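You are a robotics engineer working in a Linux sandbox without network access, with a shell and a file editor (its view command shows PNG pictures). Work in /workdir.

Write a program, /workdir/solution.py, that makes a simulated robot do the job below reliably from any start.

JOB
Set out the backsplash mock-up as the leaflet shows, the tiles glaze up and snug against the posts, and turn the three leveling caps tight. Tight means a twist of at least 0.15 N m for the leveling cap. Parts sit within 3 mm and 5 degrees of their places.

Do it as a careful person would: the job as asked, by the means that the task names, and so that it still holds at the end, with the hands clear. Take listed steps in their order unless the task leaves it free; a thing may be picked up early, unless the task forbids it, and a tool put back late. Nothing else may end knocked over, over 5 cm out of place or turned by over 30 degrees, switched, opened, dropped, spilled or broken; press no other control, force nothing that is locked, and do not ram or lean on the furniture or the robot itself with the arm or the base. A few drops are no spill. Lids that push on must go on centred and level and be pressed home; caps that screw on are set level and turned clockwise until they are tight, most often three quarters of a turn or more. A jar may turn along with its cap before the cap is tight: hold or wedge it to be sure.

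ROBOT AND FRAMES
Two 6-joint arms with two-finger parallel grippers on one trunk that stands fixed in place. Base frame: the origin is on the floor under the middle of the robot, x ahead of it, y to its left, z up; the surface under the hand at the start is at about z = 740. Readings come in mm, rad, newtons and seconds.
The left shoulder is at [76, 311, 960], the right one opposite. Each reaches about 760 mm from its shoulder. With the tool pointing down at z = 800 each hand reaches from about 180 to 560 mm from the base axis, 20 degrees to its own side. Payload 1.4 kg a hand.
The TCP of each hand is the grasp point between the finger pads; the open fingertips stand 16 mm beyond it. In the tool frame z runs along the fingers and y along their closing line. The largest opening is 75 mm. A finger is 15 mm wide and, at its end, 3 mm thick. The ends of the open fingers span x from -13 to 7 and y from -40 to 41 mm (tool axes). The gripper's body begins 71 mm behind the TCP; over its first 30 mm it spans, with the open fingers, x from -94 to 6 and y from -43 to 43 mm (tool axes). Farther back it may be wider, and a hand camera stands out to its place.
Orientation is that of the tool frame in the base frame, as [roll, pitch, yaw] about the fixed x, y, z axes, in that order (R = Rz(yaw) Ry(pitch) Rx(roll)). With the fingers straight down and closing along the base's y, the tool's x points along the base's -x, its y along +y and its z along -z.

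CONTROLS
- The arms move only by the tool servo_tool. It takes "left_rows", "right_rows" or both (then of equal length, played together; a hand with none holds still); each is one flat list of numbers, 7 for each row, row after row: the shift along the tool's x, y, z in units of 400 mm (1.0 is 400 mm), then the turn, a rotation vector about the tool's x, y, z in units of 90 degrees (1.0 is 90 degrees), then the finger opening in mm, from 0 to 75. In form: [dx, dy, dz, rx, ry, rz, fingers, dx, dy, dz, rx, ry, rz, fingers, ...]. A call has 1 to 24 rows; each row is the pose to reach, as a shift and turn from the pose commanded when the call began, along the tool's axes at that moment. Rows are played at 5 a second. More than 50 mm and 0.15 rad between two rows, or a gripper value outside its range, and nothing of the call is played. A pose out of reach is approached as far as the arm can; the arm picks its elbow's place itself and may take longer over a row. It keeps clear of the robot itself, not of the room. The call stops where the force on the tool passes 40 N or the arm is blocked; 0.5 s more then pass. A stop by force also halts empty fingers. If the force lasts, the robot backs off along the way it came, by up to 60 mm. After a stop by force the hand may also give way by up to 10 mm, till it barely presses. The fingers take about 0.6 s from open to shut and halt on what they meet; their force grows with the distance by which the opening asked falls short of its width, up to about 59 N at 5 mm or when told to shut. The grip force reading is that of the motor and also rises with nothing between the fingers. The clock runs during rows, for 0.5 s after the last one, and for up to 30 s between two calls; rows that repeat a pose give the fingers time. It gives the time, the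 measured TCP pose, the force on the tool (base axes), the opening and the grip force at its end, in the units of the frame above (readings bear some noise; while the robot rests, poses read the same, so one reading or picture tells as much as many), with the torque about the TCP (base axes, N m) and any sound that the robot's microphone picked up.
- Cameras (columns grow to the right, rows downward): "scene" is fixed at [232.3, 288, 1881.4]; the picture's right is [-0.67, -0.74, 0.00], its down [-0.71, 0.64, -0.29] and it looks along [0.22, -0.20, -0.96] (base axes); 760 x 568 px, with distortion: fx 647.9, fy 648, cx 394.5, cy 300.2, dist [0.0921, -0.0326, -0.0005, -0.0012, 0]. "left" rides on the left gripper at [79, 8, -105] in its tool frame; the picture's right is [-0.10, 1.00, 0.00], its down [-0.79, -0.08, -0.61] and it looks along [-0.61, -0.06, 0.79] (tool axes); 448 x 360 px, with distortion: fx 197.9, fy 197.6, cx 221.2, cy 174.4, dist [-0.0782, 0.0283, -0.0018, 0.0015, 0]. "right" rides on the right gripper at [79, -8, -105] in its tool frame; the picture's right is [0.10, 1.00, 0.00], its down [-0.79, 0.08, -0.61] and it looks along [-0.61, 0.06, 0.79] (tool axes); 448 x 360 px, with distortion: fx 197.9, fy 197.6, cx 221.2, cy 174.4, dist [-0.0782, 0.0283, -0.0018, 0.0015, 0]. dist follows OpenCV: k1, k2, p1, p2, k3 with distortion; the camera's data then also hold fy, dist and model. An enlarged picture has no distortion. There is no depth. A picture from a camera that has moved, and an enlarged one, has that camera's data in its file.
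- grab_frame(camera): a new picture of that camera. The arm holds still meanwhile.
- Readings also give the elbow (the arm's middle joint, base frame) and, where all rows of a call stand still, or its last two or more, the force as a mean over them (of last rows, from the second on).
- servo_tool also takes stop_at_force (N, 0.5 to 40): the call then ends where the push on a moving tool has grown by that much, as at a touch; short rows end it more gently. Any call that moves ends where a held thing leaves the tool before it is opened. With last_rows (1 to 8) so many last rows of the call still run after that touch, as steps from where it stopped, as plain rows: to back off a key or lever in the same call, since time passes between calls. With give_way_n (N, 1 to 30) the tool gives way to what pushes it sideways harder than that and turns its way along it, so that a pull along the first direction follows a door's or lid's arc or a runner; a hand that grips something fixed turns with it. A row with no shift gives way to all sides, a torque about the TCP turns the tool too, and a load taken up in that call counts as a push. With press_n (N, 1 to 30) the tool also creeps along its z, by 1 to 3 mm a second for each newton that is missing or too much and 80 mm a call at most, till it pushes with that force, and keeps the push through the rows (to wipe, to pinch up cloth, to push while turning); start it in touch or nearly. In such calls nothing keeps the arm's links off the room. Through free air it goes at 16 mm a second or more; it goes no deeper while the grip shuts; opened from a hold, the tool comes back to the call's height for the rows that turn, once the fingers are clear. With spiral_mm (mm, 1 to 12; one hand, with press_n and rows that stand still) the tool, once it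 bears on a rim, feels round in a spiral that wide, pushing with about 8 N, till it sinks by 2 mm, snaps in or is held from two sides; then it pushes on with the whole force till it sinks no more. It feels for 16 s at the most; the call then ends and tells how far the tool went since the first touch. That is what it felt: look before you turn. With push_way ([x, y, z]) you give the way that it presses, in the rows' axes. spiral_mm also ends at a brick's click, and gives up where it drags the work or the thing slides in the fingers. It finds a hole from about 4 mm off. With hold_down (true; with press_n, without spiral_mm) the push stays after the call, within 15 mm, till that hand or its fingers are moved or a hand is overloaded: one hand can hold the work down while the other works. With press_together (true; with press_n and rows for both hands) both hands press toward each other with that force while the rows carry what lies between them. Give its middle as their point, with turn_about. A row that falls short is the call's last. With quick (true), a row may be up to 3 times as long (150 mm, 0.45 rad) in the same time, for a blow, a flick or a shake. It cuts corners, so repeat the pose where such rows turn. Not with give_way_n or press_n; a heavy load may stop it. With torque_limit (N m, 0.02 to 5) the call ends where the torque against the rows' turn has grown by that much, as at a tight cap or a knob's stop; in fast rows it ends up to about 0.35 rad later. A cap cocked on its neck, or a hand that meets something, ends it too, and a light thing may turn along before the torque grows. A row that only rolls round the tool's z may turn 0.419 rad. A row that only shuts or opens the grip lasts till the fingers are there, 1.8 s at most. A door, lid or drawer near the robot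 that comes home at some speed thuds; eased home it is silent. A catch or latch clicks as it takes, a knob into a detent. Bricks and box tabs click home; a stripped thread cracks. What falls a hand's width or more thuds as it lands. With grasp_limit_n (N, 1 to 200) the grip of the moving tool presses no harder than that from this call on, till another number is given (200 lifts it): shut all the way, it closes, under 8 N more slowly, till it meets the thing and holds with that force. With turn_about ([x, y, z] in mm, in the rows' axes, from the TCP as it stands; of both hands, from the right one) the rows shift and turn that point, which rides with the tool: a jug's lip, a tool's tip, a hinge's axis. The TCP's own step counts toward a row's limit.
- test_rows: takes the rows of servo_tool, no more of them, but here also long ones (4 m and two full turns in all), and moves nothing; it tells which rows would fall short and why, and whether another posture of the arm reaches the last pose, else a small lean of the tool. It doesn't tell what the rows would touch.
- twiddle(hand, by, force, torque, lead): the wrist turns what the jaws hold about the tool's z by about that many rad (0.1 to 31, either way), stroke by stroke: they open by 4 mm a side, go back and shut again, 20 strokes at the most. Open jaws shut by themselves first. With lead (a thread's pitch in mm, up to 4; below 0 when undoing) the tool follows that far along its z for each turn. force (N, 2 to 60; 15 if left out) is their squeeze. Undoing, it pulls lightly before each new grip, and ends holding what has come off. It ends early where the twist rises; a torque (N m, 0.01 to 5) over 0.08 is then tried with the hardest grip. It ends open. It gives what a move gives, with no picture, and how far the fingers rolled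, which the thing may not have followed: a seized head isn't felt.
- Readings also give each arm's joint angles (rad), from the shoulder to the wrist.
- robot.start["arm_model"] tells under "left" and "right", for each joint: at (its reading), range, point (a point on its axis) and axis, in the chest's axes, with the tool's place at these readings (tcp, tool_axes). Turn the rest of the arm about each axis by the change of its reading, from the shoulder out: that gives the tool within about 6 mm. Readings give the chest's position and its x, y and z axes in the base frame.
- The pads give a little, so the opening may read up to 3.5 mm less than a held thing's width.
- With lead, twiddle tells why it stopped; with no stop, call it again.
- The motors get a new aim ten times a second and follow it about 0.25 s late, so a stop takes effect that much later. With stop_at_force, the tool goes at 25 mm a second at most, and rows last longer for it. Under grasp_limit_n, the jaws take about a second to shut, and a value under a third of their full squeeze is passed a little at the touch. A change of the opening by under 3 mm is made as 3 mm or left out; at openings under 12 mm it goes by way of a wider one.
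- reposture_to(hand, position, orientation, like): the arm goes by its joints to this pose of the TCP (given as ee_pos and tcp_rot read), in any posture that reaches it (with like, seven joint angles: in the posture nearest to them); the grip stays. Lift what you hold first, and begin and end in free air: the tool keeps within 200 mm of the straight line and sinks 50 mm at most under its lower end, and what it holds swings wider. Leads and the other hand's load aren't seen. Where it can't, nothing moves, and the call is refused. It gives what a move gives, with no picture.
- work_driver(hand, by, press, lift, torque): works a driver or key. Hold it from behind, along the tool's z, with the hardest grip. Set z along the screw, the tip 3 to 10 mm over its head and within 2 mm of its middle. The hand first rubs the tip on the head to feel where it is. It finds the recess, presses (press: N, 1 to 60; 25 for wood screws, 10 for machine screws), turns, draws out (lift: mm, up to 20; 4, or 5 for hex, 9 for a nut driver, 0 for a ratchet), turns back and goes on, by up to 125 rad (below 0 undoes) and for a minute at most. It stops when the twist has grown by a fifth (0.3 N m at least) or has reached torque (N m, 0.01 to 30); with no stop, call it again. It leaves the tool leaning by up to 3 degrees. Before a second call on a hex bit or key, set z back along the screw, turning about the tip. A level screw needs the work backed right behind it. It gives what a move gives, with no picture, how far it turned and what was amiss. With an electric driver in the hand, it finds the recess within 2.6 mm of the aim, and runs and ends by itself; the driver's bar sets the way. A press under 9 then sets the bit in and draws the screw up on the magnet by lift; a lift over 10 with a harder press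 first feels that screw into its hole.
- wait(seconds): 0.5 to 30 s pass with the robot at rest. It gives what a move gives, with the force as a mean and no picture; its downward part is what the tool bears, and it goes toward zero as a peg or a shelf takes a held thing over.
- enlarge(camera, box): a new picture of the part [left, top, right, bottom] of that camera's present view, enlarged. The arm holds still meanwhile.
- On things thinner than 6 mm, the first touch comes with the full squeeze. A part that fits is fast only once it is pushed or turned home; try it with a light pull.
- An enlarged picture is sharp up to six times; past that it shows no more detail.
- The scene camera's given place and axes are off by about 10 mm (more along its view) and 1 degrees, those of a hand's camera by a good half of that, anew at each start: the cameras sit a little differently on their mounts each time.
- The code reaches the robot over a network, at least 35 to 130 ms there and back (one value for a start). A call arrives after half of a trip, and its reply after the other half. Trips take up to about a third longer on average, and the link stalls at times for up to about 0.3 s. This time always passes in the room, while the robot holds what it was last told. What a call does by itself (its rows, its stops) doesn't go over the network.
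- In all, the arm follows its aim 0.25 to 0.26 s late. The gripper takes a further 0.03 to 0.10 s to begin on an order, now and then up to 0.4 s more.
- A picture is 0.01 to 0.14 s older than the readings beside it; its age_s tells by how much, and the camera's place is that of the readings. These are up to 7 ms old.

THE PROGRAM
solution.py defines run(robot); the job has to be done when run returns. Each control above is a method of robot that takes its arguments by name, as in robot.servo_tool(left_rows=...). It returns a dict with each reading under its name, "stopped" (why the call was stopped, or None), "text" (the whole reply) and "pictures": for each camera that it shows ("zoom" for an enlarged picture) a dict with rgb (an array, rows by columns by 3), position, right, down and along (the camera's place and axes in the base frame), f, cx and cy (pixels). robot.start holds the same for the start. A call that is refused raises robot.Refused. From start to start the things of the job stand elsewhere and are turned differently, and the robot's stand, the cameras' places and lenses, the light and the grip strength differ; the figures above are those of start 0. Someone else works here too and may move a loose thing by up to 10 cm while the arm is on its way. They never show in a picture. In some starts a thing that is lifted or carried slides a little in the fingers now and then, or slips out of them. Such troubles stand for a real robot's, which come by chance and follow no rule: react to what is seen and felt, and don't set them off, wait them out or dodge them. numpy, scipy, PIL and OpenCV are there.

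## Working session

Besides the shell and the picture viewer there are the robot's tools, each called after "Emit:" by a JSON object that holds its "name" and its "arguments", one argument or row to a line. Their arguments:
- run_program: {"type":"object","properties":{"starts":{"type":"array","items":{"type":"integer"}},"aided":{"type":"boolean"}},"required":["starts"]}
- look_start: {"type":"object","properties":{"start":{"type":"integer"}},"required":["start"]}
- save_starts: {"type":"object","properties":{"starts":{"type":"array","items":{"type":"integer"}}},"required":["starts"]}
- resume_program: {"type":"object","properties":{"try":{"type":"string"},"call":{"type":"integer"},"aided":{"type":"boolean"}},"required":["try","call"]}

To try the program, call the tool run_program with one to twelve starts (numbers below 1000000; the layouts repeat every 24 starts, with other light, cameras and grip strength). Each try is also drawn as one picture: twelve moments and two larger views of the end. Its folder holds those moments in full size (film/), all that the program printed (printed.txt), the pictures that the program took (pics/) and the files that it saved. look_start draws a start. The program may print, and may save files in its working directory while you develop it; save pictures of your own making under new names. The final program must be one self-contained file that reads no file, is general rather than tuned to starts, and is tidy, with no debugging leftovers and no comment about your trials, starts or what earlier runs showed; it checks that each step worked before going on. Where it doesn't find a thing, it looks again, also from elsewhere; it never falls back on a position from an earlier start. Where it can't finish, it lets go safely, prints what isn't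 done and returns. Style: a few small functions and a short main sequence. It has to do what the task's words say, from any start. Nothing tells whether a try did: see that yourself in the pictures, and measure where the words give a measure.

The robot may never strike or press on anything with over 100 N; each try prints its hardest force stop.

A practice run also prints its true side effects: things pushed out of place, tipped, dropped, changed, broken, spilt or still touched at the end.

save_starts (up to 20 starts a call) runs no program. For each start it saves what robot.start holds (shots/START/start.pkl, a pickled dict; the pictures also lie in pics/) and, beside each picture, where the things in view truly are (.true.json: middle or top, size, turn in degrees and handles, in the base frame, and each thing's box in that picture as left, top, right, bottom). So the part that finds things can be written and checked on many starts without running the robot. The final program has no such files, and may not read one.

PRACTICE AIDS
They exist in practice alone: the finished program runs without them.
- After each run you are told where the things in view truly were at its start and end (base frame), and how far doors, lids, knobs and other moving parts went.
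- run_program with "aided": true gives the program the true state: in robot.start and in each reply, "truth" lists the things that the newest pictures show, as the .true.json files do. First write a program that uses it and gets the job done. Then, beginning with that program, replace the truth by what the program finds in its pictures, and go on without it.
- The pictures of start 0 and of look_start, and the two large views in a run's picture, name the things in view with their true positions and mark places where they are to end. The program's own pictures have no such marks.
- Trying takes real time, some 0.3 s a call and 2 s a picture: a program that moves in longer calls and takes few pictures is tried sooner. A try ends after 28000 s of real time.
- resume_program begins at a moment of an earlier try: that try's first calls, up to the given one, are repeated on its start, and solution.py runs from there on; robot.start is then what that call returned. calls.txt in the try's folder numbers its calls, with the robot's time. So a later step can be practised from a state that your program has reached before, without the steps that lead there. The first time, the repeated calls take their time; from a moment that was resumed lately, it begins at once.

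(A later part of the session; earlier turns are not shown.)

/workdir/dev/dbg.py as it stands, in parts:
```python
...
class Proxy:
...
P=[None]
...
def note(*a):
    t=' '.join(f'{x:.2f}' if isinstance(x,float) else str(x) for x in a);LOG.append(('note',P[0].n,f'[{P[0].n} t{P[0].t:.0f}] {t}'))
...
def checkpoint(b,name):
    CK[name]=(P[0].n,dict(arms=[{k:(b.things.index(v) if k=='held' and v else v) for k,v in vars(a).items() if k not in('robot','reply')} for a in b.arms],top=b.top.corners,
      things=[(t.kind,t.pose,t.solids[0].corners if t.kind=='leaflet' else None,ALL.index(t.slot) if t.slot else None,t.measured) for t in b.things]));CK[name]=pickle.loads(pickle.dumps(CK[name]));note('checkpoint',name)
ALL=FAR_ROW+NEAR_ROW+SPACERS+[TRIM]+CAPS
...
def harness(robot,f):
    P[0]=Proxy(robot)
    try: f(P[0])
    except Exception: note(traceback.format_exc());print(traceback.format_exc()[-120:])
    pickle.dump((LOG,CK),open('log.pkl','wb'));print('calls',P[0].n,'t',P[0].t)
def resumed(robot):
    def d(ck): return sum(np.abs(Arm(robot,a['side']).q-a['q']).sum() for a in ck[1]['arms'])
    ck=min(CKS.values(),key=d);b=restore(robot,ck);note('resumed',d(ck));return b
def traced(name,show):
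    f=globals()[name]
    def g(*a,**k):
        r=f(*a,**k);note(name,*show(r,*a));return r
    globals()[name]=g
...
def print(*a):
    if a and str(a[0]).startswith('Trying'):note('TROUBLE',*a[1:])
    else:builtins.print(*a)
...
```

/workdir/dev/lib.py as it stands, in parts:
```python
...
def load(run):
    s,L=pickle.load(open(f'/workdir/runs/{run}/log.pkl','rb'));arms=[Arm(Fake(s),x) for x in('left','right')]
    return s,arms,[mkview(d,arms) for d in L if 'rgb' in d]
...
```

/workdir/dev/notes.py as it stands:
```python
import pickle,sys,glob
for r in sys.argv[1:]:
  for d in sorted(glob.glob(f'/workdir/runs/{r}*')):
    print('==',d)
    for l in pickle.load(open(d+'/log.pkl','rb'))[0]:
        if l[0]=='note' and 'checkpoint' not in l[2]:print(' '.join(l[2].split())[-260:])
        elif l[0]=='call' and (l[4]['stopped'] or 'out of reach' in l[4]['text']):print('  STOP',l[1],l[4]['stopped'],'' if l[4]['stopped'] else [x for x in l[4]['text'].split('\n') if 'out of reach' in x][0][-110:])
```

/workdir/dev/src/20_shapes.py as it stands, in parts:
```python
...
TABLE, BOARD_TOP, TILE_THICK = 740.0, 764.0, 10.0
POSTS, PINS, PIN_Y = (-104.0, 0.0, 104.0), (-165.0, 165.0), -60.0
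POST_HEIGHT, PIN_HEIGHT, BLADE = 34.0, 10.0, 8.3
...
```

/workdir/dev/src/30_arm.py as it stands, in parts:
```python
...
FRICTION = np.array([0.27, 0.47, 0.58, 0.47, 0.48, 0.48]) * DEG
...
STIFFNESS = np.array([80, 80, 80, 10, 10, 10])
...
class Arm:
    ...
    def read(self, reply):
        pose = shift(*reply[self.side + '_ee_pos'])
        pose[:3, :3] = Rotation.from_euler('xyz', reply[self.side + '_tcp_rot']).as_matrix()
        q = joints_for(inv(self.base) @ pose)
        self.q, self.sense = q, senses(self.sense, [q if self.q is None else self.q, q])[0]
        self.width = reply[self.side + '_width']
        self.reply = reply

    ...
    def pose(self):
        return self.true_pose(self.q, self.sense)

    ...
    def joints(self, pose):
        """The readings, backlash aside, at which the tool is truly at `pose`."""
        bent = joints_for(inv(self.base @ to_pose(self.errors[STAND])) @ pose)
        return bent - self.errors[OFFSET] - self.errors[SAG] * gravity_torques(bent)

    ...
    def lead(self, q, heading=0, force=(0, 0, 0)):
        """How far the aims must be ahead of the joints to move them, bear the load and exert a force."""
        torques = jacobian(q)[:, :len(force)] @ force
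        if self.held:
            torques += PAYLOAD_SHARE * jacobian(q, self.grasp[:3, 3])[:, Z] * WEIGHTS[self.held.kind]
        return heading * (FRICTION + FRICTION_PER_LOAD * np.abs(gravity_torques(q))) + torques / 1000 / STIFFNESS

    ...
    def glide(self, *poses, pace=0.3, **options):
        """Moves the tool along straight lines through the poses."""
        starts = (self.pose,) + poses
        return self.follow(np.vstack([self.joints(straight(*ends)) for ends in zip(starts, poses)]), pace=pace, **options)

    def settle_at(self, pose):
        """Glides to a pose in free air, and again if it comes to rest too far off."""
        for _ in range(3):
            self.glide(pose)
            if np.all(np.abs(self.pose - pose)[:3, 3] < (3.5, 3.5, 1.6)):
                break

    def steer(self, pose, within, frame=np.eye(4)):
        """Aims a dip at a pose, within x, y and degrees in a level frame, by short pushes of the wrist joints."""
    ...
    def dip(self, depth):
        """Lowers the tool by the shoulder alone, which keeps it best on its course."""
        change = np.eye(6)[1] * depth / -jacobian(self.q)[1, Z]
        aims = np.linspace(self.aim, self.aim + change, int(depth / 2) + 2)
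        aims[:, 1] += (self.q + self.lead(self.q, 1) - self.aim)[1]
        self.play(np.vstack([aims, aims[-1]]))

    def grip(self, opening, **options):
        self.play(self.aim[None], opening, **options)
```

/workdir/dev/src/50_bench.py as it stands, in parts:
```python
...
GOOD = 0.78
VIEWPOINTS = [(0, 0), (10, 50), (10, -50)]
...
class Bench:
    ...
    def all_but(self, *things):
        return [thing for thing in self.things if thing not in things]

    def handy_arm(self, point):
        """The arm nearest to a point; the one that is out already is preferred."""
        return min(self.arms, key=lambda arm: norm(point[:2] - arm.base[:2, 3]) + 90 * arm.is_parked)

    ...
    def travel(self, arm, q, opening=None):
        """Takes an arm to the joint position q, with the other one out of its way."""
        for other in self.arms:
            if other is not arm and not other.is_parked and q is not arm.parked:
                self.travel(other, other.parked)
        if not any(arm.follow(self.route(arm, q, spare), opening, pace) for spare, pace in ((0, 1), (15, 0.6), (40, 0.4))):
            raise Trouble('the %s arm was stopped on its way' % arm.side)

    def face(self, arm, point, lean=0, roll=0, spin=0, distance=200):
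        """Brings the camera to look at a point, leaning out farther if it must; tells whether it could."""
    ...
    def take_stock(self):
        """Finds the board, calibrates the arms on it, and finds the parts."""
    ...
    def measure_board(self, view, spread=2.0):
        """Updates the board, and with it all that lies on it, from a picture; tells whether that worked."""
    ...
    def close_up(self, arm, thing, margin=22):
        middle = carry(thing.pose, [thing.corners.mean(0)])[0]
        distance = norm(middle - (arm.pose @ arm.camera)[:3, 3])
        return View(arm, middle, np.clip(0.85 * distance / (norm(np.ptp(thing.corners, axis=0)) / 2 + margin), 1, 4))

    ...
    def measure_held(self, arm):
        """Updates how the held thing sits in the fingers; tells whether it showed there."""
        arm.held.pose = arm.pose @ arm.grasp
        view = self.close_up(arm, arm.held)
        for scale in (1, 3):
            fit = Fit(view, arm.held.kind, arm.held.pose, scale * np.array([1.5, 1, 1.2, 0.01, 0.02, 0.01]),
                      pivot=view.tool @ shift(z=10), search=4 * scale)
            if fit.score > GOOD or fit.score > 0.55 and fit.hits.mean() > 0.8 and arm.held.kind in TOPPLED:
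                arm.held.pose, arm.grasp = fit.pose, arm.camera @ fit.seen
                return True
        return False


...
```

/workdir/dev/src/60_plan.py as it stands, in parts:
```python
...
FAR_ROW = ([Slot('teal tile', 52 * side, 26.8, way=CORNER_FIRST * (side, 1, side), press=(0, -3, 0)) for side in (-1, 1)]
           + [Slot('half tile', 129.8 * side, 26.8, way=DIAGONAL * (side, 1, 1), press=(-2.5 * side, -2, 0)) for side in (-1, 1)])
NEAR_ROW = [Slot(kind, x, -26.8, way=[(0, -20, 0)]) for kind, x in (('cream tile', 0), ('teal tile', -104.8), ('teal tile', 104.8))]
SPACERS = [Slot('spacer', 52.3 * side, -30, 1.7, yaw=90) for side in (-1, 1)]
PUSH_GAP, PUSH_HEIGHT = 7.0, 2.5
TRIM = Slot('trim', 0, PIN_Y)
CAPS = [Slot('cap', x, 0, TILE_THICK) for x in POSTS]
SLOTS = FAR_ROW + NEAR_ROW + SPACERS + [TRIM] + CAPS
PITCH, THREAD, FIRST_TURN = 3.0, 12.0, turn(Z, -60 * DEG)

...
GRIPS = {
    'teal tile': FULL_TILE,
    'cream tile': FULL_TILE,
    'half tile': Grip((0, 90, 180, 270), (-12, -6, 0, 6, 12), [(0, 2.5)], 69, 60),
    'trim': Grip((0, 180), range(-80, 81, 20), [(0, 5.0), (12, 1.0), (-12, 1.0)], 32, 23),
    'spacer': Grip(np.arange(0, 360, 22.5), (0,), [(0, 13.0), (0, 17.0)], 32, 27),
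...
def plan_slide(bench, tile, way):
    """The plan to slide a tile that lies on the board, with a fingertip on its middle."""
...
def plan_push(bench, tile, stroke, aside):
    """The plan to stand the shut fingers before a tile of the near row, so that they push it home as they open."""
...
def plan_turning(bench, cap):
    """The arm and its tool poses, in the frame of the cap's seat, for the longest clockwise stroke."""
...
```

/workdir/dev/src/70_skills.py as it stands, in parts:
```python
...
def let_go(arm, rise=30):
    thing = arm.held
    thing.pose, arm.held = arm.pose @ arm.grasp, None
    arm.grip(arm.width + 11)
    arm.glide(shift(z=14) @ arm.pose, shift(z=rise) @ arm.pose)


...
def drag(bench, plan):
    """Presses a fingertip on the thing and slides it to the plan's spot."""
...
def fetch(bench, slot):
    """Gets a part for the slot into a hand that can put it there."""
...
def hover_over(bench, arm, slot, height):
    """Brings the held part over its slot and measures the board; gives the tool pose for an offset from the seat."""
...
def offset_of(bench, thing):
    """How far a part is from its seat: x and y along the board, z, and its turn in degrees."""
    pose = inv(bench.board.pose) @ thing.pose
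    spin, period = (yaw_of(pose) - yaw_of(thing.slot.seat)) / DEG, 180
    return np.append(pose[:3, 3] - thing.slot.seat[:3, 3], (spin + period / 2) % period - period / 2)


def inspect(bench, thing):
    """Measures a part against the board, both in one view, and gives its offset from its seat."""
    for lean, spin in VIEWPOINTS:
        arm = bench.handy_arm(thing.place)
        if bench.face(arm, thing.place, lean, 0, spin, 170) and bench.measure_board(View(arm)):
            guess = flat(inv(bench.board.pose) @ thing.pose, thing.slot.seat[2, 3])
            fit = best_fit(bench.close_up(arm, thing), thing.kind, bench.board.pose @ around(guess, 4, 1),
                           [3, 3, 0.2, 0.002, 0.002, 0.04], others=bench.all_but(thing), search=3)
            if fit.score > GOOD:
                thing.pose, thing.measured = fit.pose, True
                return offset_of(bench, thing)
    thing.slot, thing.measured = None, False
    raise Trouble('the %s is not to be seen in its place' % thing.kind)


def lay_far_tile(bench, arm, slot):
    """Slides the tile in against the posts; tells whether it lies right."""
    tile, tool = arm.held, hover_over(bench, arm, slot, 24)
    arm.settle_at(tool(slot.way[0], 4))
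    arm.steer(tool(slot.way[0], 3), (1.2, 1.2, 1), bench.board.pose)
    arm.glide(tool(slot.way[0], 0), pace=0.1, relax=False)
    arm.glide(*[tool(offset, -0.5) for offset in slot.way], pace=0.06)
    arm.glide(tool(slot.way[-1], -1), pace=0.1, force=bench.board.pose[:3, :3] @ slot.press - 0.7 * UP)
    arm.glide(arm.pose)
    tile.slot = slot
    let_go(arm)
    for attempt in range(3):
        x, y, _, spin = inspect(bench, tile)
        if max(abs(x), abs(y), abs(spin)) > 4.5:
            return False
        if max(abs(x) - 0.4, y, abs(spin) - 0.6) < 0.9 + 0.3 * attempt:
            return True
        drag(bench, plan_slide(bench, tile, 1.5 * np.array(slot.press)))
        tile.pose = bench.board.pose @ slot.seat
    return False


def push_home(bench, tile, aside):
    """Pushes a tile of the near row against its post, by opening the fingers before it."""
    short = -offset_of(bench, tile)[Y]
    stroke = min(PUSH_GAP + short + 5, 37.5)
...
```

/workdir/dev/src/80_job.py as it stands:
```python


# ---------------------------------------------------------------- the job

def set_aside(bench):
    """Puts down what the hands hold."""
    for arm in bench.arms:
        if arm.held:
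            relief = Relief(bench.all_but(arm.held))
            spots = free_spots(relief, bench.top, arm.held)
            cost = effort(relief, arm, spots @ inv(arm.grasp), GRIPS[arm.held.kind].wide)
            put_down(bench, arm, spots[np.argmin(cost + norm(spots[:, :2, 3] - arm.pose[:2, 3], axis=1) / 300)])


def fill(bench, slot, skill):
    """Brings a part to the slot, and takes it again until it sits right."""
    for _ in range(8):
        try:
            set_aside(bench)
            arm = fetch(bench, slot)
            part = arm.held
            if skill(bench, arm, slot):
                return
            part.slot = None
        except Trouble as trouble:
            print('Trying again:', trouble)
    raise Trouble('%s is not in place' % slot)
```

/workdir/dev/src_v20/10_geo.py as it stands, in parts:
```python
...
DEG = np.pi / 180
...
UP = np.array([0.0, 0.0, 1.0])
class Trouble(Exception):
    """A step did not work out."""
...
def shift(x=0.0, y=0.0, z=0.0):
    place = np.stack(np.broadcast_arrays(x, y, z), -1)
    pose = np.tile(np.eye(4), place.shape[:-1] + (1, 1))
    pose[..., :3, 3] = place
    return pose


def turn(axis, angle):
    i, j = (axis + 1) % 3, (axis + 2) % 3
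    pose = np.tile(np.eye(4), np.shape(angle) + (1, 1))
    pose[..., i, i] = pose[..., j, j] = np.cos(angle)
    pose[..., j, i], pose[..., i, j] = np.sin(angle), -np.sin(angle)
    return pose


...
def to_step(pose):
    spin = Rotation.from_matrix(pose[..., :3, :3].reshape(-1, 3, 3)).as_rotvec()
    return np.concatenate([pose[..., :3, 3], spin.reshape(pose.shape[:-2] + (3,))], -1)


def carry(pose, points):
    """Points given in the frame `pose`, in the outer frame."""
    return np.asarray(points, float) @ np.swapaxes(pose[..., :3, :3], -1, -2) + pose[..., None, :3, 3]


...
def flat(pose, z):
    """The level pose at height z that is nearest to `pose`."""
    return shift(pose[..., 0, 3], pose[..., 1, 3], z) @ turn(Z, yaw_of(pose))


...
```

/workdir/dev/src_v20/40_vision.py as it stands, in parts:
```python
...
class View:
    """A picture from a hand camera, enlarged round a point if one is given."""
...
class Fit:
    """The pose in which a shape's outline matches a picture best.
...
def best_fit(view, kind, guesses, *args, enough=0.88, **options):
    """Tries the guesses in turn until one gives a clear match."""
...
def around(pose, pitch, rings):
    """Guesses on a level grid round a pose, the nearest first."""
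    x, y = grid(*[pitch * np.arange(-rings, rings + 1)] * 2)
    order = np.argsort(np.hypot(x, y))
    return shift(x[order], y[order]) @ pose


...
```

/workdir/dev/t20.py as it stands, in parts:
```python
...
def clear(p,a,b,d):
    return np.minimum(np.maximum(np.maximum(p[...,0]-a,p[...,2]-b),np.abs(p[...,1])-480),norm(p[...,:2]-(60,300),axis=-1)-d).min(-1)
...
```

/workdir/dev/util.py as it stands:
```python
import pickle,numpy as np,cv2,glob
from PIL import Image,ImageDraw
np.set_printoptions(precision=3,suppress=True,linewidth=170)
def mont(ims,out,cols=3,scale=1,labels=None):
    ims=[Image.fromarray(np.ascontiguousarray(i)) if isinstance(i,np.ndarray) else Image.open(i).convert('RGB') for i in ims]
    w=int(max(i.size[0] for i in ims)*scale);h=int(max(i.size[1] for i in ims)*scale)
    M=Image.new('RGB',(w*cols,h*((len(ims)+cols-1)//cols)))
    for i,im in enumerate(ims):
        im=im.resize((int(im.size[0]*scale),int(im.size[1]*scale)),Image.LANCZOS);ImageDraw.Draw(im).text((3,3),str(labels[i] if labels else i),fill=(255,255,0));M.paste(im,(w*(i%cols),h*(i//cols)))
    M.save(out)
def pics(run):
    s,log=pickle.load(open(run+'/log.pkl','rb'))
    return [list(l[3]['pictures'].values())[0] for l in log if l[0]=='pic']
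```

```bash
cd /workdir/dev; python3 notes.py 030
```

```text
== /workdir/runs/030_start0
[711 t0] resumed 0.00
[719 t1449] 0.10 tw 0.26 ft [ 1.1 -1.8 2.9] -0.18 59.00 25.80 []
[719 t1449] true {'name': 'leveling cap', 'centre': [477.0, 30.0, 791.0], 'size': [36.0, 36.0, 35.0], 'yaw': 104.0, 'tilt': 0, 'foot_top_z': [774.0, 809.0]} B [477.0, 30.0] -95.00
[721 t1450] 0.20 tw 0.34 ft [ 0.9 -2.3 3.6] -0.52 59.00 25.80 []
[721 t1450] true {'name': 'leveling cap', 'centre': [477.0, 30.0, 791.0], 'size': [36.0, 36.0, 35.0], 'yaw': 103.0, 'tilt': 0, 'foot_top_z': [774.0, 809.0]} B [477.0, 30.0] -95.00
[723 t1452] 0.30 tw 0.40 ft [ 1.2 -2.4 4.5] -1.02 59.30 25.50 []
[723 t1452] true {'name': 'leveling cap', 'centre': [477.0, 30.0, 791.0], 'size': [36.0, 36.0, 35.0], 'yaw': 103.0, 'tilt': 0, 'foot_top_z': [774.0, 809.0]} B [477.0, 30.0] -95.00
[725 t1453] 0.30 tw 0.46 ft [ 2.1 -1. 5.5] -1.20 58.90 25.50 []
[725 t1453] true {'name': 'leveling cap', 'centre': [477.0, 30.0, 791.0], 'size': [36.0, 36.0, 35.0], 'yaw': 103.0, 'tilt': 0, 'foot_top_z': [774.0, 809.0]} B [477.0, 30.0] -95.00
[727 t1454] 0.40 tw 0.52 ft [ 0.9 -1.2 5.4] -1.62 58.50 25.50 []
[727 t1454] true {'name': 'leveling cap', 'centre': [477.0, 30.0, 791.0], 'size': [36.0, 36.0, 35.0], 'yaw': 102.0, 'tilt': 0, 'foot_top_z': [774.0, 809.0]} B [477.0, 30.0] -95.00
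[729 t1456] 0.40 tw 0.54 ft [ 0.9 -0.7 5.2] -1.91 58.70 25.50 []
[729 t1456] true {'name': 'leveling cap', 'centre': [477.0, 30.0, 791.0], 'size': [36.0, 36.0, 35.0], 'yaw': 102.0, 'tilt': 0, 'foot_top_z': [774.0, 809.0]} B [477.0, 30.0] -95.00
[731 t1457] 0.50 tw 0.57 ft [ 0.9 -2.9 6.5] -2.53 58.60 25.50 []
[731 t1457] true {'name': 'leveling cap', 'centre': [477.0, 31.0, 791.0], 'size': [36.0, 36.0, 35.0], 'yaw': 102.0, 'tilt': 0, 'foot_top_z': [774.0, 809.0]} B [477.0, 31.0] -95.00
[733 t1458] 0.60 tw 0.61 ft [ 1.9 -2. 6.9] -3.55 58.30 25.50 []
[733 t1458] true {'name': 'leveling cap', 'centre': [477.0, 31.0, 791.0], 'size': [36.0, 36.0, 35.0], 'yaw': 101.0, 'tilt': 0, 'foot_top_z': [774.0, 809.0]} B [477.0, 31.0] -95.00
[735 t1460] 0.70 tw 0.74 ft [ 1.2 -1.7 7.6] -4.44 58.50 25.50 []
[735 t1460] true {'name': 'leveling cap', 'centre': [477.0, 31.0, 791.0], 'size': [36.0, 36.0, 35.0], 'yaw': 100.0, 'tilt': 0, 'foot_top_z': [774.0, 809.0]} B [477.0, 31.0] -95.00
[738 t1463] true {'name': 'leveling cap', 'centre': [477.0, 31.0, 791.0], 'size': [36.0, 36.0, 35.0], 'yaw': 100.0, 'tilt': 0, 'foot_top_z': [774.0, 809.0]} B [477.0, 31.0] -95.00
```

```bash
cd /workdir/dev; python3 - <<'E'
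import pickle
L=pickle.load(open('../runs/029_start0/log.pkl','rb'))[0]
t=0
for l in L:
    if l[0]=='call' and 598<=l[1]<=620: print(l[1],l[2],l[3],round(l[4]['time']-t,1),[round(x,1) for x in l[4]['left_ee_pos']],[round(x,2) for x in l[4]['left_joint angles']],l[4]['left_contact_force'])
    if l[0]=='call':t=l[4]['time']
E
sed -n 1,12p ../runs/029_start0/calls.txt | cut -c1-200; cat ov.py; python3 ov.py 029_start0 556 557 560 599 670 690
```

```text
598 servo_tool {} 1.2 [475.9, 27.5, 821.0] [0.64, 0.94, 0.0, 1.08, 0.98, 1.98, 1.18] [0.3, -0.3, 0.1]
600 servo_tool {} 1.9 [475.0, 29.7, 818.3] [0.64, 0.94, 0.0, 1.09, 0.98, 1.98, 1.18] [3.0, -2.1, -0.2]
601 servo_tool {'grasp_limit_n': 12} 2.1 [474.1, 28.6, 819.5] [0.64, 0.94, 0.0, 1.08, 0.99, 1.98, 1.18] [6.0, -5.1, 1.4]
602 servo_tool {'torque_limit': 0.25} 5.5 [477.1, 35.2, 816.3] [0.56, 0.77, 0.0, 1.43, 0.53, 1.49, -0.21] [-4.9, 2.5, -0.3]
603 servo_tool {'torque_limit': 0.25} 4.2 [480.5, 35.7, 816.8] [0.51, 0.92, 0.0, 1.13, 0.93, 1.18, -1.16] [-5.4, 3.0, -0.5]
604 servo_tool {} 1.5 [480.2, 35.4, 817.2] [0.51, 0.92, 0.0, 1.14, 0.93, 1.18, -1.16] [4.0, -2.4, 0.0]
605 servo_tool {'grasp_limit_n': 200} 1.4 [479.7, 35.0, 816.9] [0.51, 0.92, 0.0, 1.14, 0.93, 1.18, -1.16] [0.1, 0.1, 0.7]
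606 servo_tool {} 5.5 [475.1, 28.0, 820.0] [0.64, 0.94, 0.0, 1.09, 0.98, 1.98, 1.18] [-5.0, 5.1, 0.0]
607 servo_tool {} 1.2 [475.9, 27.9, 821.9] [0.64, 0.94, 0.0, 1.08, 0.98, 1.98, 1.18] [-3.5, 3.1, -1.0]
609 servo_tool {} 1.7 [474.4, 28.8, 818.3] [0.64, 0.94, 0.0, 1.09, 0.98, 1.99, 1.18] [-6.1, 5.8, -0.8]
610 servo_tool {} 1.4 [476.7, 27.5, 819.5] [0.64, 0.94, 0.0, 1.09, 0.97, 1.98, 1.18] [3.1, -2.4, -0.4]
611 servo_tool {} 1.6 [473.6, 29.2, 817.2] [0.64, 0.94, 0.0, 1.09, 0.98, 1.98, 1.18] [-2.3, 3.9, -0.9]
612 servo_tool {'grasp_limit_n': 12} 2.8 [474.1, 28.8, 818.2] [0.64, 0.94, 0.0, 1.09, 0.98, 1.99, 1.18] [-2.7, 3.3, -1.1]
613 servo_tool {'torque_limit': 0.25} 8.3 [477.3, 35.3, 816.1] [0.56, 0.77, 0.0, 1.44, 0.52, 1.49, -0.21] [-2.1, 0.6, 1.7]
614 servo_tool {'torque_limit': 0.25} 4.2 [480.3, 35.4, 816.3] [0.51, 0.92, 0.0, 1.14, 0.92, 1.18, -1.15] [-6.5, 3.5, -0.5]
615 servo_tool {} 1.4 [480.3, 35.2, 816.7] [0.51, 0.92, 0.0, 1.14, 0.92, 1.18, -1.15] [-2.8, 0.7, 0.4]
616 servo_tool {'grasp_limit_n': 200} 1.1 [480.3, 34.8, 816.8] [0.51, 0.92, 0.0, 1.14, 0.92, 1.18, -1.15] [0.5, 0.3, 0.7]
617 servo_tool {} 5.4 [475.3, 27.8, 817.6] [0.64, 0.94, 0.0, 1.1, 0.96, 1.98, 1.18] [-4.8, 5.4, -0.2]
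618 servo_tool {} 1.3 [475.6, 28.3, 818.8] [0.64, 0.93, 0.0, 1.1, 0.97, 1.98, 1.18] [0.2, -0.2, -0.1]
620 servo_tool {} 1.6 [476.3, 29.1, 819.1] [0.64, 0.93, 0.0, 1.1, 0.97, 1.99, 1.18] [-1.1, 0.6, -1.6]
1 3.3 s servo_tool
2 6.5 s servo_tool
3 6.6 s enlarge
4 9.1 s servo_tool
5 9.2 s enlarge
6 11.7 s servo_tool
7 11.8 s enlarge
8 14.3 s servo_tool
9 14.4 s enlarge
10 16.9 s servo_tool
11 17.0 s enlarge
12 22.5 s servo_tool
import pickle,sys,glob,cv2,numpy as np
from util import mont
d=glob.glob(f'/workdir/runs/{sys.argv[1]}')[0];L=pickle.load(open(d+'/log.pkl','rb'))[0]
views=[l[1] for l in L if l[0]=='view'];first=views[0];files=sorted(glob.glob(d+'/pics/*_zoom.png'),key=lambda f:int(f.split('/')[-1].split('_')[0]))[-len(views):]
ims=[];lab=[];k=2;sc=.7
for a in sys.argv[2:]:
    if '.' in a: sc=float(a);continue
    n=min(views,key=lambda v:abs(v-int(a)));im=cv2.cvtColor(cv2.imread(files[views.index(n)]),cv2.COLOR_BGR2RGB);im=cv2.resize(im,None,fx=k,fy=k,interpolation=cv2.INTER_CUBIC);t=str(n)
    F=[l for l in L if l[0]=='fit' and l[1]==n and l[7] is not None]
    for kind in {l[2] for l in F}:
        G=[l for l in F if l[2]==kind]
        for l in (G if len(G)<4 else [max(G,key=lambda l:l[3])]):
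            t+=f' {kind} {l[3]:.2f}'
            for p,h in zip(l[7],l[8]):cv2.circle(im,tuple(np.int32((p+.5)*k)),1,(0,255,0) if h else (255,0,255),-1)
    ims.append(im);lab.append(t);print(t)
mont(ims,'/tmp/m.png',3 if len(ims)!=4 and sc<.75 else 2 if sc>.55 else 4,sc,lab)
557 cap 0.70 cap 0.69
557 cap 0.70 cap 0.69
558 board 0.85
599 cap 0.82
670 cap 0.87
690 cap 0.75
```

View /tmp/m.png

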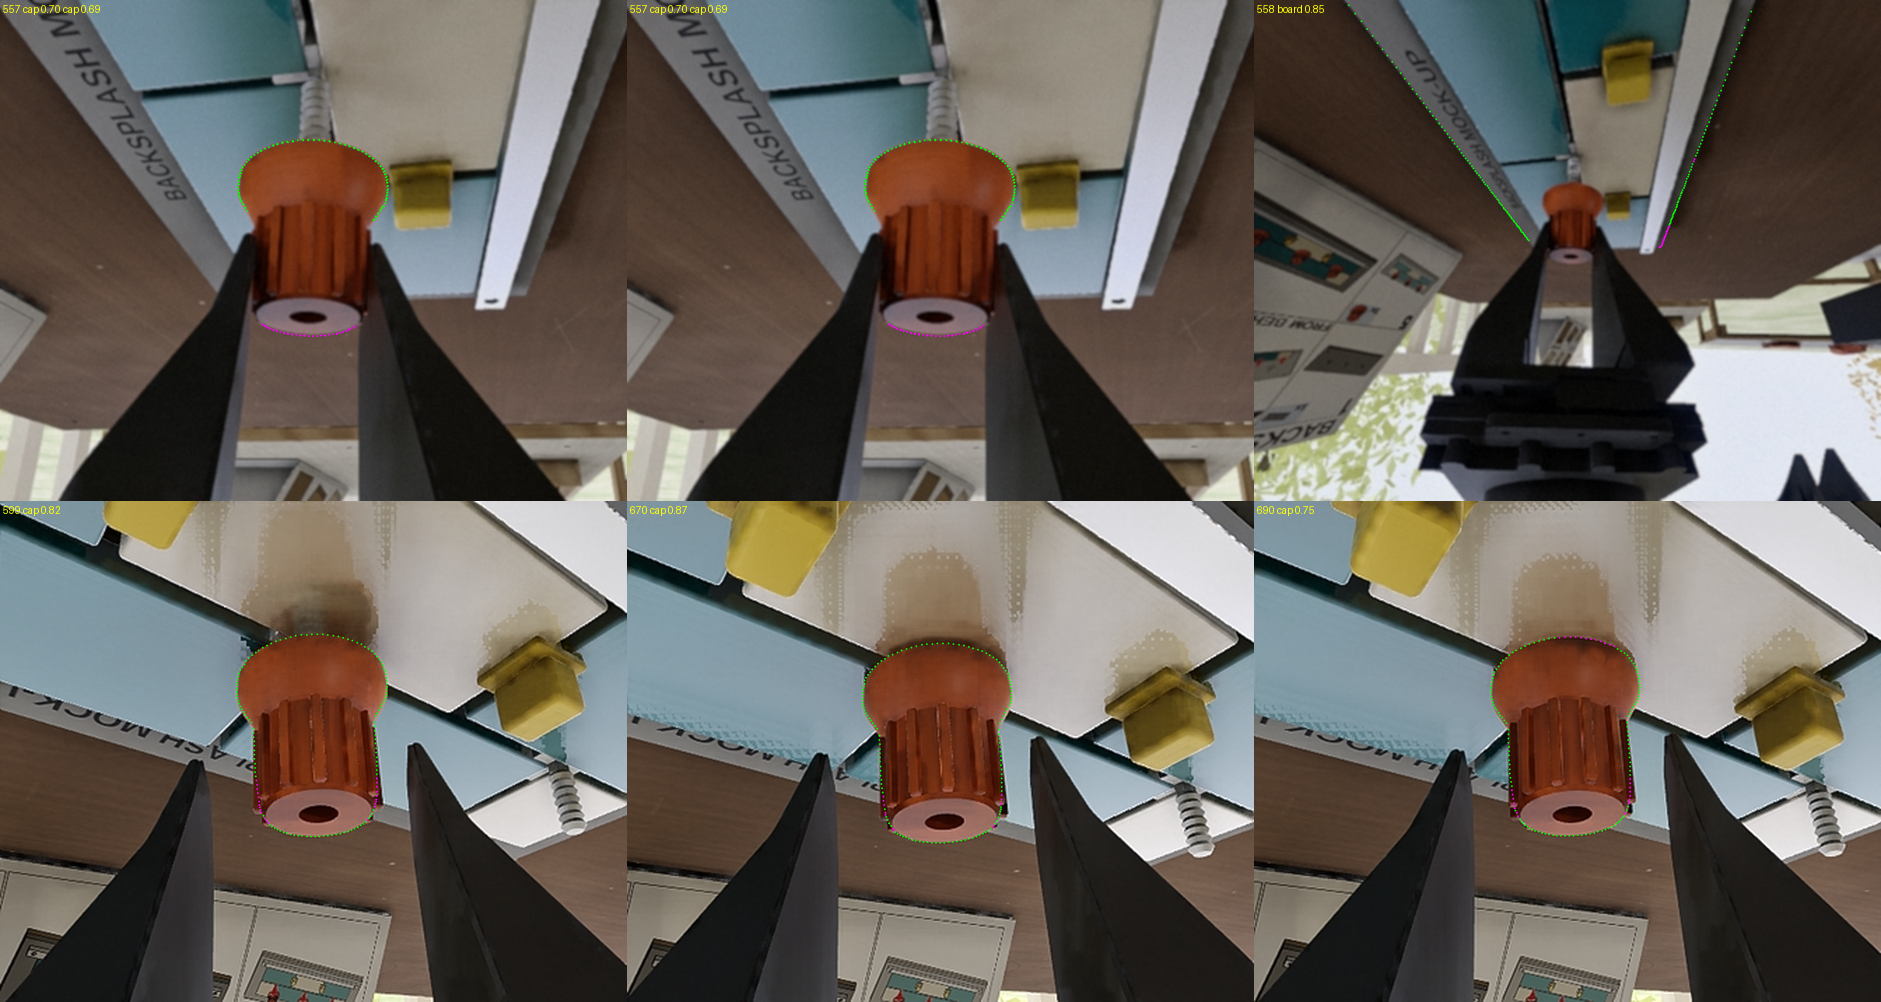

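```bash
cd /workdir; ls shots; python3 - <<'E'
import json,glob,collections
for k in sorted(map(int,[d.split('/')[-1] for d in glob.glob('shots/*')])):
    f=glob.glob(f'shots/{k}/**/*scene*.true.json',recursive=True)[0];T=json.load(open(f));T=T if isinstance(T,list) else T.get('things',T)
    print(k,len(T),[(x['name'],x['tilt'],x['foot_top_z']) for x in T if x.get('tilt') and 'leaflet' not in x['name']],{kk for x in T for kk in x}-{'name','centre','size','yaw','tilt','foot_top_z','box'})
E
```

```text
0
1
10
11
2
24
25
26
27
28
29
3
30
31
32
33
34
35
4
5
6
7
8
9
0 14 [] set()
1 14 [] set()
2 14 [] set()
3 14 [] set()
4 14 [('joint spacer', 106, [736.0, 762.0])] set()
5 14 [] set()
6 14 [] set()
7 14 [] set()
8 14 [] set()
9 14 [] set()
10 14 [] set()
11 14 [] set()
24 14 [] set()
25 14 [] set()
26 14 [] set()
27 14 [] set()
28 14 [('joint spacer', 106, [736.0, 762.0])] set()
29 14 [] set()
30 14 [] set()
31 14 [] set()
32 14 [] set()
33 14 [] set()
34 14 [] set()
35 14 [] set()
```

```bash
cd /workdir/dev; cp -r src src_v30; python3 - <<'E'
p='src/70_skills.py';s=open(p).read()
a=s.index('def inspect(bench, thing):')
s=s[:a]+'''def inspect(bench, thing):
    """Measures a part against the board, both in one view, and gives its offset from its seat."""
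    for lean, spin in VIEWPOINTS:
        arm = bench.handy_arm(thing.place)
        if bench.face(arm, thing.place, lean, 0, spin, 230 if thing.kind == 'trim' else 170) and bench.measure_board(View(arm)):
            guess = flat(inv(bench.board.pose) @ thing.pose, thing.slot.seat[2, 3])
            fit = best_fit(bench.close_up(arm, thing), thing.kind, bench.board.pose @ around(guess, 4, 1),
                           [3, 3, 0.2, 0.002, 0.002, 0.04], others=bench.all_but(thing), search=3)
            if fit.score > GOOD:
                thing.pose, thing.measured = fit.pose, True
                return offset_of(bench, thing)
    thing.slot, thing.measured = None, False
    raise Trouble('the %s is not to be seen in its place' % thing.kind)


def leave_in(arm, slot):
    arm.glide(arm.pose)
    arm.held.slot = slot
    let_go(arm)


def lay_far_tile(bench, arm, slot):
    """Slides the tile in against the posts."""
    tool = hover_over(bench, arm, slot, 24)
    arm.settle_at(tool(slot.way[0], 4))
    arm.steer(tool(slot.way[0], 3), (1.2, 1.2, 1), bench.board.pose)
    arm.glide(tool(slot.way[0], 0), pace=0.1, relax=False)
    arm.glide(*[tool(offset, -0.5) for offset in slot.way], pace=0.06)
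    arm.glide(tool(slot.way[-1], -1), pace=0.1, force=bench.board.pose[:3, :3] @ slot.press - 0.7 * UP)
    leave_in(arm, slot)


def snug_far_tile(bench, tile):
    """Slides the tile up to the posts where it is not there yet; tells whether it lies right."""
    for attempt in range(3):
        x, y, _, spin = inspect(bench, tile)
        if max(abs(x), abs(y), abs(spin)) > 4.5:
            return False
        if max(abs(x) - 0.4, y, abs(spin) - 0.6) < 0.9 + 0.3 * attempt:
            return True
        drag(bench, plan_slide(bench, tile, 1.5 * np.array(tile.slot.press)))
        tile.pose = bench.board.pose @ tile.slot.seat
    return False


def lay_near_tile(bench, arm, slot):
    """Lays the tile before its place, where the fingers have room."""
    tool = hover_over(bench, arm, slot, 24)
    arm.settle_at(tool(slot.way[0], 2.5))
    bench.measure_held(arm)
    bench.measure_board(View(arm))
    arm.steer(tool(slot.way[0], 2), (0.35, 2, 0.8), bench.board.pose)
    arm.held.slot = slot
    let_go(arm)


def push_home(bench, tile, aside):
    """Pushes a tile of the near row against its post, by opening the fingers before it."""
    short = -offset_of(bench, tile)[Y]
    stroke = min(PUSH_GAP + short + 5, 37.5)
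    plan = plan_push(bench, tile, stroke, aside)
    if not np.isfinite(plan.cost):
        raise Trouble('%s cannot be pushed home' % tile.slot)
    arm = plan.arm
    bench.travel(arm, arm.joints(shift(z=40) @ bench.board.pose @ plan.grasp), 0)
    bench.measure_board(View(arm))
    arm.settle_at(bench.board.pose @ plan.grasp)
    arm.steer(bench.board.pose @ plan.grasp, (1, 1.5, 0.7), bench.board.pose)
    arm.grip(2 * stroke)
    arm.grip(2 * stroke - 16)
    arm.glide(shift(z=30) @ arm.pose)
    tile.pose = shift(*short * bench.board.pose[:3, Y]) @ tile.pose


def snug_near_tile(bench, tile):
    """Pushes the tile home; tells whether it lies right, and else leaves it where the fingers can take it."""
    x, y, _, spin = inspect(bench, tile)
    if y < -9 and (abs(x) > 1.3 or abs(spin) > 4):
        return False
    for attempt in range(4):
        if y > -0.9 and abs(spin) < 0.8:
            break
        push_home(bench, tile, np.clip(-3 * spin, -6, 6) * (attempt > 0))
        x, y, _, spin = inspect(bench, tile)
    if max(abs(x), abs(y), abs(spin)) < 1.7:
        return True
    drag(bench, plan_slide(bench, tile, (0, -22, 0)))
    return False


def dip_to(arm, pose):
    """Dips to the height of a pose, or till the hand bears on something; tells how much higher it stays."""
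    for extra in (0.5, 1.5, 2.5):
        left = (arm.pose - pose)[Z, 3]
        if left > 0.9:
            arm.dip(min(left + extra, 9))
    return (arm.pose - pose)[Z, 3]


def lower_into(bench, arm, aim, within, depth):
    """Lines the held part up over the tool pose that `aim` gives, and dips; tells how far it sank past that pose."""
    arm.settle_at(shift(z=3.5) @ aim())
    bench.measure_board(View(arm))
    rim = aim()
    arm.steer(shift(z=-2) @ rim, within, bench.board.pose)
    return depth - dip_to(arm, shift(z=-depth) @ rim)


def find_joint(bench, arm, slot):
    """The x of the tile edges on both sides of a spacer's slot, in the board's frame."""
    view, edges = View(arm, carry(bench.board.pose, [slot.seat[:3, 3]])[0], 1.8), []
    for tile in bench.things:
        if tile.slot in NEAR_ROW and abs((tile.slot.seat - slot.seat)[X, 3]) < 60:
            fit = Fit(view, tile.kind, tile.pose, [1.5, 1, 0.2, 0.002, 0.002, 0.015], others=bench.all_but(tile), search=2)
            tile.pose = fit.pose if fit.score > GOOD else tile.pose
            ends = carry(inv(bench.board.pose) @ tile.pose, [(-50, 0, 0), (50, 0, 0)])[:, X]
            edges.append(ends[np.abs(ends - slot.seat[X, 3]).argmin()])
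    return np.sort(edges)


def set_spacer(bench, arm, slot):
    """Lowers the spacer's tapered blade into the joint, all the way if it has to wedge the tiles apart."""
    tool = hover_over(bench, arm, slot, 22)
    for aside in (0, 0, 0.7, -0.7, 0, 1.4, -1.4, 0):
        edges = find_joint(bench, arm, slot)
        offset = shift(edges.mean() - slot.seat[X, 3] + aside)
        if lower_into(bench, arm, lambda: tool(offset, BLADE), (0.35, 1.0, 1.0), 3.5) > 2:
            break
        arm.glide(tool(offset, 20))
        bench.measure_held(arm)
        bench.measure_board(View(arm))
    else:
        raise Trouble('%s does not go in' % slot)
    if np.ptp(edges) < 3.7:
        dip_to(arm, tool(offset))
    arm.held.slot = slot
    let_go(arm)


def about(slot, motion):
    """A motion round a slot, as an offset in the board's frame."""
    middle = shift(*slot.seat[:2, 3])
    return middle @ motion @ inv(middle)


def hang_trim(bench, arm, slot):
    """Rests the trim on the pins, and swings it gently till both holes find them."""
    tool = hover_over(bench, arm, slot, 25)
    for _ in range(3):
        arm.settle_at(tool(z=13))
        bench.measure_board(View(arm))
        for along, swing in [(0, 0)] + [(along, 2.4 * DEG) for along in (0, -1.3, 1.3, -2.6, 2.6, -3.9, 3.9)]:
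            arm.glide(*tool(about(slot, shift(along) @ turn(Z, [0, swing, -swing, 0])), 5), pace=0.1, force=-2 * UP)
            if carry(inv(bench.board.pose) @ arm.pose @ arm.grasp, [(x, 0, 0) for x in PINS])[:, Z].max() < 7.7:
                return leave_in(arm, slot)
        arm.glide(shift(z=14) @ arm.pose, pace=0.1)
        bench.measure_held(arm)
    raise Trouble('the trim does not find its pins')


def sits_right(bench, part):
    x, y, _, spin = inspect(bench, part)
    return max(abs(x), abs(y) + np.ptp(part.corners[:, X]) / 2 * abs(spin) * DEG, abs(spin) / 1.6) < 2.5


def start_cap(bench, arm, slot):
    """Lowers the cap over its post and starts it on the thread."""
    tool = hover_over(bench, arm, slot, 36)
    for x, y in ((0, 0), (0, 0), (1.8, 0), (-1.8, 0), (0, 1.8), (0, -1.8)):
        if lower_into(bench, arm, lambda: tool(shift(x, y), POST_HEIGHT - TILE_THICK), (0.6, 0.6, 10), 7) > 4.5:
            arm.glide(tool(z=THREAD - 1), pace=0.1, force=-UP)
            arm.glide(tool(about(slot, FIRST_TURN), THREAD - 1.5), force=-UP)
            return leave_in(arm, slot)
        arm.glide(tool(z=36))
        bench.measure_held(arm)
    raise Trouble('%s does not go over its post' % slot)


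def height_of_cap(bench, arm, cap):
    """Measures how high the cap still is over its seat."""
    seat = bench.board.pose @ cap.slot.seat
    guess = seat @ shift(z=offset_of(bench, cap)[Z])
    fit = Fit(bench.close_up(arm, cap), 'cap', guess, [0.7, 0.7, 2, 0.005, 0.005, 0.01], search=4)
    if fit.score < 0.4:
        cap.slot, cap.measured = None, False
        raise Trouble('the cap is not on its post')
    height = np.clip((fit.pose - seat)[Z, 3], 0, THREAD)
    cap.pose = seat @ shift(z=height)
    return height


def bears_twist(bench, arm, slot):
    """Twists the cap with the hardest grip; tells whether it bore well over the twist that counts as tight."""
    arm.grip(0)
    for _ in range(2):
        onward = bench.board.pose @ about(slot, turn(Z, -DEG)) @ inv(bench.board.pose)
        arm.glide(onward @ arm.pose, force=(0, 0, 0, 0, 0, -2000 * TIGHT), relax=False)
    lag = arm.aim - arm.q - arm.lead(arm.q)
    twist = (abs(lag[5]) - FRICTION[5]) * STIFFNESS[5] / abs(arm.pose[Z, Z])
    arm.glide(arm.pose)
    return twist > 1.9 * TIGHT


def tighten(bench, cap):
    """Turns the cap down stroke by stroke, with a grip so light that it slips at the seat, till it is tight."""
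    plan, wide = plan_turning(bench, cap), GRIPS['cap'].wide
    if not np.isfinite(plan.cost):
        raise Trouble('%s cannot be turned' % cap.slot)
    arm, sinking = plan.arm, np.arange(len(plan.grasp)) * PITCH / 36

    def stroke(height):
        return bench.board.pose @ cap.slot.seat @ shift(z=np.maximum(height - sinking, 0)) @ plan.grasp

    bench.travel(arm, arm.joints(shift(z=35) @ stroke(THREAD)[0]), wide)
    bench.measure_board(View(arm))
    height, tight = height_of_cap(bench, arm, cap), False
    arm.settle_at(stroke(height)[0])
    for _ in range(int(2 * THREAD / sinking[-1])):
        tight = height < 2.5 and bears_twist(bench, arm, cap.slot)
        if tight:
            break
        arm.grip(0, grasp_limit_n=12)
        arm.glide(*stroke(height)[1:], pace=0.85, torque_limit=0.25)
        arm.grip(wide, grasp_limit_n=200)
        reached = norm(to_step(inv(arm.pose) @ stroke(height))[:, 3:], axis=1).argmin()
        cap.pose = shift(z=-min(sinking[reached], height)) @ cap.pose
        arm.glide(*stroke(height - sinking[reached])[reached::-1], pace=1.2)
        height = height_of_cap(bench, arm, cap)
    arm.grip(wide)
    arm.glide(shift(z=30) @ arm.pose)
    if not tight:
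        raise Trouble('%s does not get tight' % cap.slot)
    return True
'''
open(p,'w').write(s)
p='src/60_plan.py';s=open(p).read()
s=s.replace("PITCH, THREAD, FIRST_TURN = 3.0, 12.0, turn(Z, -60 * DEG)","PITCH, THREAD, FIRST_TURN, TIGHT = 3.0, 12.0, turn(Z, -60 * DEG), 0.15")
s=s.replace("for x in POSTS]\nSLOTS","for x in sorted(POSTS, key=abs)]\nSLOTS")
open(p,'w').write(s)
p='src/50_bench.py';s=open(p).read()
s=s.replace("fit.hits.mean() > 0.8 and","fit.hits.mean() > 0.65 and")
s=s.replace('''    def handy_arm(''','''    def part_in(self, slot):
        return next((thing for thing in self.things if thing.slot is slot), None)

    def handy_arm(''')
open(p,'w').write(s)
p='src/80_job.py';s=open(p).read()
a=s.index('def fill(')
s=s[:a]+'''def fill(bench, slot, place, secure):
    """Brings a part to the slot and secures it there; takes it again until it sits right."""
    for _ in range(8):
        try:
            set_aside(bench)
            if not bench.part_in(slot):
                place(bench, fetch(bench, slot), slot)
            part = bench.part_in(slot)
            if secure(bench, part):
                return
            part.slot = None
        except Trouble as trouble:
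            print('Trying again:', trouble)
    raise Trouble('%s is not in place' % slot)


def in_order(bench, slots):
    """The slots of a step; of the joints, that nearer to the loose spacers comes first."""
    spacers = [thing.place for thing in bench.things if thing.kind == 'spacer']
    if slots is SPACERS and spacers:
        return sorted(slots, key=lambda slot: norm((bench.board.pose @ slot.seat)[:3, 3] - np.mean(spacers, 0)))
    return slots


STEPS = [(FAR_ROW, lay_far_tile, snug_far_tile), (NEAR_ROW, lay_near_tile, snug_near_tile),
         (SPACERS, set_spacer, sits_right), ([TRIM], hang_trim, sits_right), (CAPS, start_cap, tighten)]


def run(robot):
    bench, to_do = Bench(robot), list(SLOTS)
    try:
        bench.take_stock()
        for slots, place, secure in STEPS:
            for slot in in_order(bench, slots):
                fill(bench, slot, place, secure)
                to_do.remove(slot)
    except (Trouble, robot.Refused) as trouble:
        print('Stopped: %s.  Not done: %s.' % (trouble, '; '.join(map(str, to_do))))
    set_aside(bench)
    for arm in bench.arms:
        bench.travel(arm, arm.parked)
'''
open(p,'w').write(s)
E
cat > full.py <<'E'
_fill=fill
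def fill(b,slot,*a):
    BB[0]=b
    if len(CK)==0:note(''.join(t.kind[:2] for t in b.things));checkpoint(b,'stock')
    _fill(b,slot,*a);checkpoint(b,str(ALL.index(slot)))
BB=[None]
def tc(b,t):
    C=min([x for x in P[0].truth or [] if 'cap' in x['name']],key=lambda x:norm(np.array(x['centre'][:2])-t.place[:2]),default=None)
    return () if not C else ('true',C['foot_top_z'][0]-774,C['yaw'],C['tilt'])
_hc=height_of_cap;HS=[]
def height_of_cap(b,a,c):
    h=_hc(b,a,c);HS.append('%.1f'%h+('/%d'%tc(b,c)[1] if tc(b,c) else ''));return h
_bt=bears_twist
def bears_twist(*a):
    r=_bt(*a);HS.append('T' if r else 'f');return r
_ti=tighten
def tighten(b,c):
    try:return _ti(b,c)
    finally:note('tighten',' '.join(HS),*tc(b,c));HS.clear()
STEPS[-1]=(CAPS,start_cap,tighten)
traced('plan_turning',lambda r,*a:(float(r.cost),r.arm.side,len(r.grasp),'lean',round(np.degrees(np.arccos(-r.grasp[0,2,2])))))
_run=run
def run(robot): harness(robot,_run)
E
cat > res.py <<'E'
# resume the whole job from a checkpoint
class _B(Bench):
    pass
def _go(robot):
    global Bench
    b=resumed(robot);done=[t.slot for t in b.things if t.slot];b.take_stock=lambda:None;CK['x']=None
    Bench=lambda r:b
    global fill
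    f=fill
    fill=lambda b,slot,*a:None if slot in done else f(b,slot,*a)
    _run(robot)
def run(robot): harness(robot,_go)
E
python3 build.py dbg.py full.py; python3 -c "
import sys;sys.path.insert(0,'/workdir');import solution"
```

```text
(no output)
```

Emit:
{"name": "run_program", "arguments": {
  "starts": [1,3],
  "aided": true
}}

```text
start 1: the program ran to its end; ended at 466 s after 248 calls; force stops 0; side effects: none; picture: runs/031_start1/film.png
truly, at the start (base frame, mm): tile mock-up board middle [466.0, -37.0, 769.0], turned -90.0 degrees; cream half tile middle [480.0, -395.0, 745.0], turned 163.0 degrees; teal subway tile middle [424.0, 251.0, 745.0], turned -87.0 degrees; teal subway tile middle [662.0, 444.0, 745.0], turned 8.0 degrees; cream half tile middle [572.0, -392.0, 745.0], turned -43.0 degrees; teal subway tile middle [653.0, 205.0, 745.0], turned 101.0 degrees; cream subway tile middle [551.0, 254.0, 745.0], turned -107.0 degrees; teal subway tile middle [343.0, 394.0, 745.0], turned -95.0 degrees; joint spacer middle [689.0, -437.0, 752.0], turned 56.0 degrees; joint spacer middle [613.0, -72.0, 752.0], turned -68.0 degrees; edge trim middle [322.0, 56.0, 745.0], turned -78.0 degrees; leveling cap middle [267.0, -281.0, 757.0], turned 11.0 degrees; leveling cap middle [395.0, -372.0, 757.0], turned -43.0 degrees; leveling cap middle [349.0, -484.0, 757.0], turned -122.0 degrees
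truly, at the end (base frame, mm): tile mock-up board middle [466.0, -37.0, 769.0], turned -90.0 degrees; cream half tile middle [494.0, -167.0, 769.0], turned -90.0 degrees; teal subway tile middle [493.0, 15.0, 769.0], turned -89.0 degrees; teal subway tile middle [662.0, 444.0, 745.0], turned 8.0 degrees; cream half tile middle [492.0, 94.0, 769.0], turned 91.0 degrees; teal subway tile middle [653.0, 205.0, 745.0], turned 101.0 degrees; cream subway tile middle [439.0, -38.0, 769.0], turned 89.0 degrees; teal subway tile middle [494.0, -89.0, 769.0], turned 90.0 degrees; joint spacer middle [689.0, -437.0, 752.0], turned 56.0 degrees; joint spacer middle [613.0, -72.0, 752.0], turned -68.0 degrees; edge trim middle [322.0, 56.0, 745.0], turned -78.0 degrees; leveling cap middle [267.0, -281.0, 757.0], turned 11.0 degrees; leveling cap middle [395.0, -372.0, 757.0], turned -43.0 degrees; leveling cap middle [349.0, -484.0, 757.0], turned -122.0 degrees
*a));return r
                           ~~~~^^^^^^
TypeError: <lambda>() takes 3 positional arguments but 4 were given

calls 248 t 466.3

start 3: the program ran to its end; ended at 594 s after 322 calls; force stops 0; side effects: none; picture: runs/031_start3/film.png
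truly, at the start (base frame, mm): tile mock-up board middle [425.0, -186.0, 769.0], turned 16.0 degrees; cream half tile middle [732.0, -585.0, 745.0], turned 57.0 degrees; teal subway tile middle [346.0, 7.0, 745.0], turned -175.0 degrees; teal subway tile middle [618.0, 244.0, 745.0], turned 87.0 degrees; cream half tile middle [542.0, -626.0, 745.0], turned -133.0 degrees; teal subway tile middle [693.0, 39.0, 745.0], turned 28.0 degrees; cream subway tile middle [520.0, 47.0, 745.0], turned -85.0 degrees; teal subway tile middle [500.0, 254.0, 745.0], turned -144.0 degrees; joint spacer middle [382.0, -364.0, 752.0], turned -115.0 degrees; joint spacer middle [506.0, -367.0, 752.0], turned 67.0 degrees; edge trim middle [713.0, -209.0, 745.0], turned 86.0 degrees; leveling cap middle [263.0, -405.0, 757.0], turned 106.0 degrees; leveling cap middle [327.0, -387.0, 757.0], turned 153.0 degrees; leveling cap middle [388.0, -415.0, 757.0], turned -15.0 degrees
truly, at the end (base frame, mm): tile mock-up board middle [425.0, -186.0, 769.0], turned 16.0 degrees; cream half tile middle [541.0, -123.0, 769.0], turned -163.0 degrees; teal subway tile middle [367.0, -175.0, 769.0], turned -163.0 degrees; teal subway tile middle [618.0, 244.0, 745.0], turned 87.0 degrees; cream half tile middle [292.0, -197.0, 769.0], turned -163.0 degrees; teal subway tile middle [693.0, 39.0, 745.0], turned 28.0 degrees; cream subway tile middle [432.0, -211.0, 769.0], turned -164.0 degrees; teal subway tile middle [467.0, -145.0, 769.0], turned -164.0 degrees; joint spacer middle [382.0, -364.0, 752.0], turned -115.0 degrees; joint spacer middle [506.0, -367.0, 752.0], turned 67.0 degrees; edge trim middle [713.0, -209.0, 745.0], turned 86.0 degrees; leveling cap middle [263.0, -405.0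, 757.0], turned 106.0 degrees; leveling cap middle [327.0, -387.0, 757.0], turned 153.0 degrees; leveling cap middle [388.0, -415.0, 757.0], turned -15.0 degrees; leaflet middle [887.0, -268.0, 873.0], turned -97.0 degrees
*a));return r
                           ~~~~^^^^^^
TypeError: <lambda>() takes 3 positional arguments but 4 were given

calls 322 t 593.7
```

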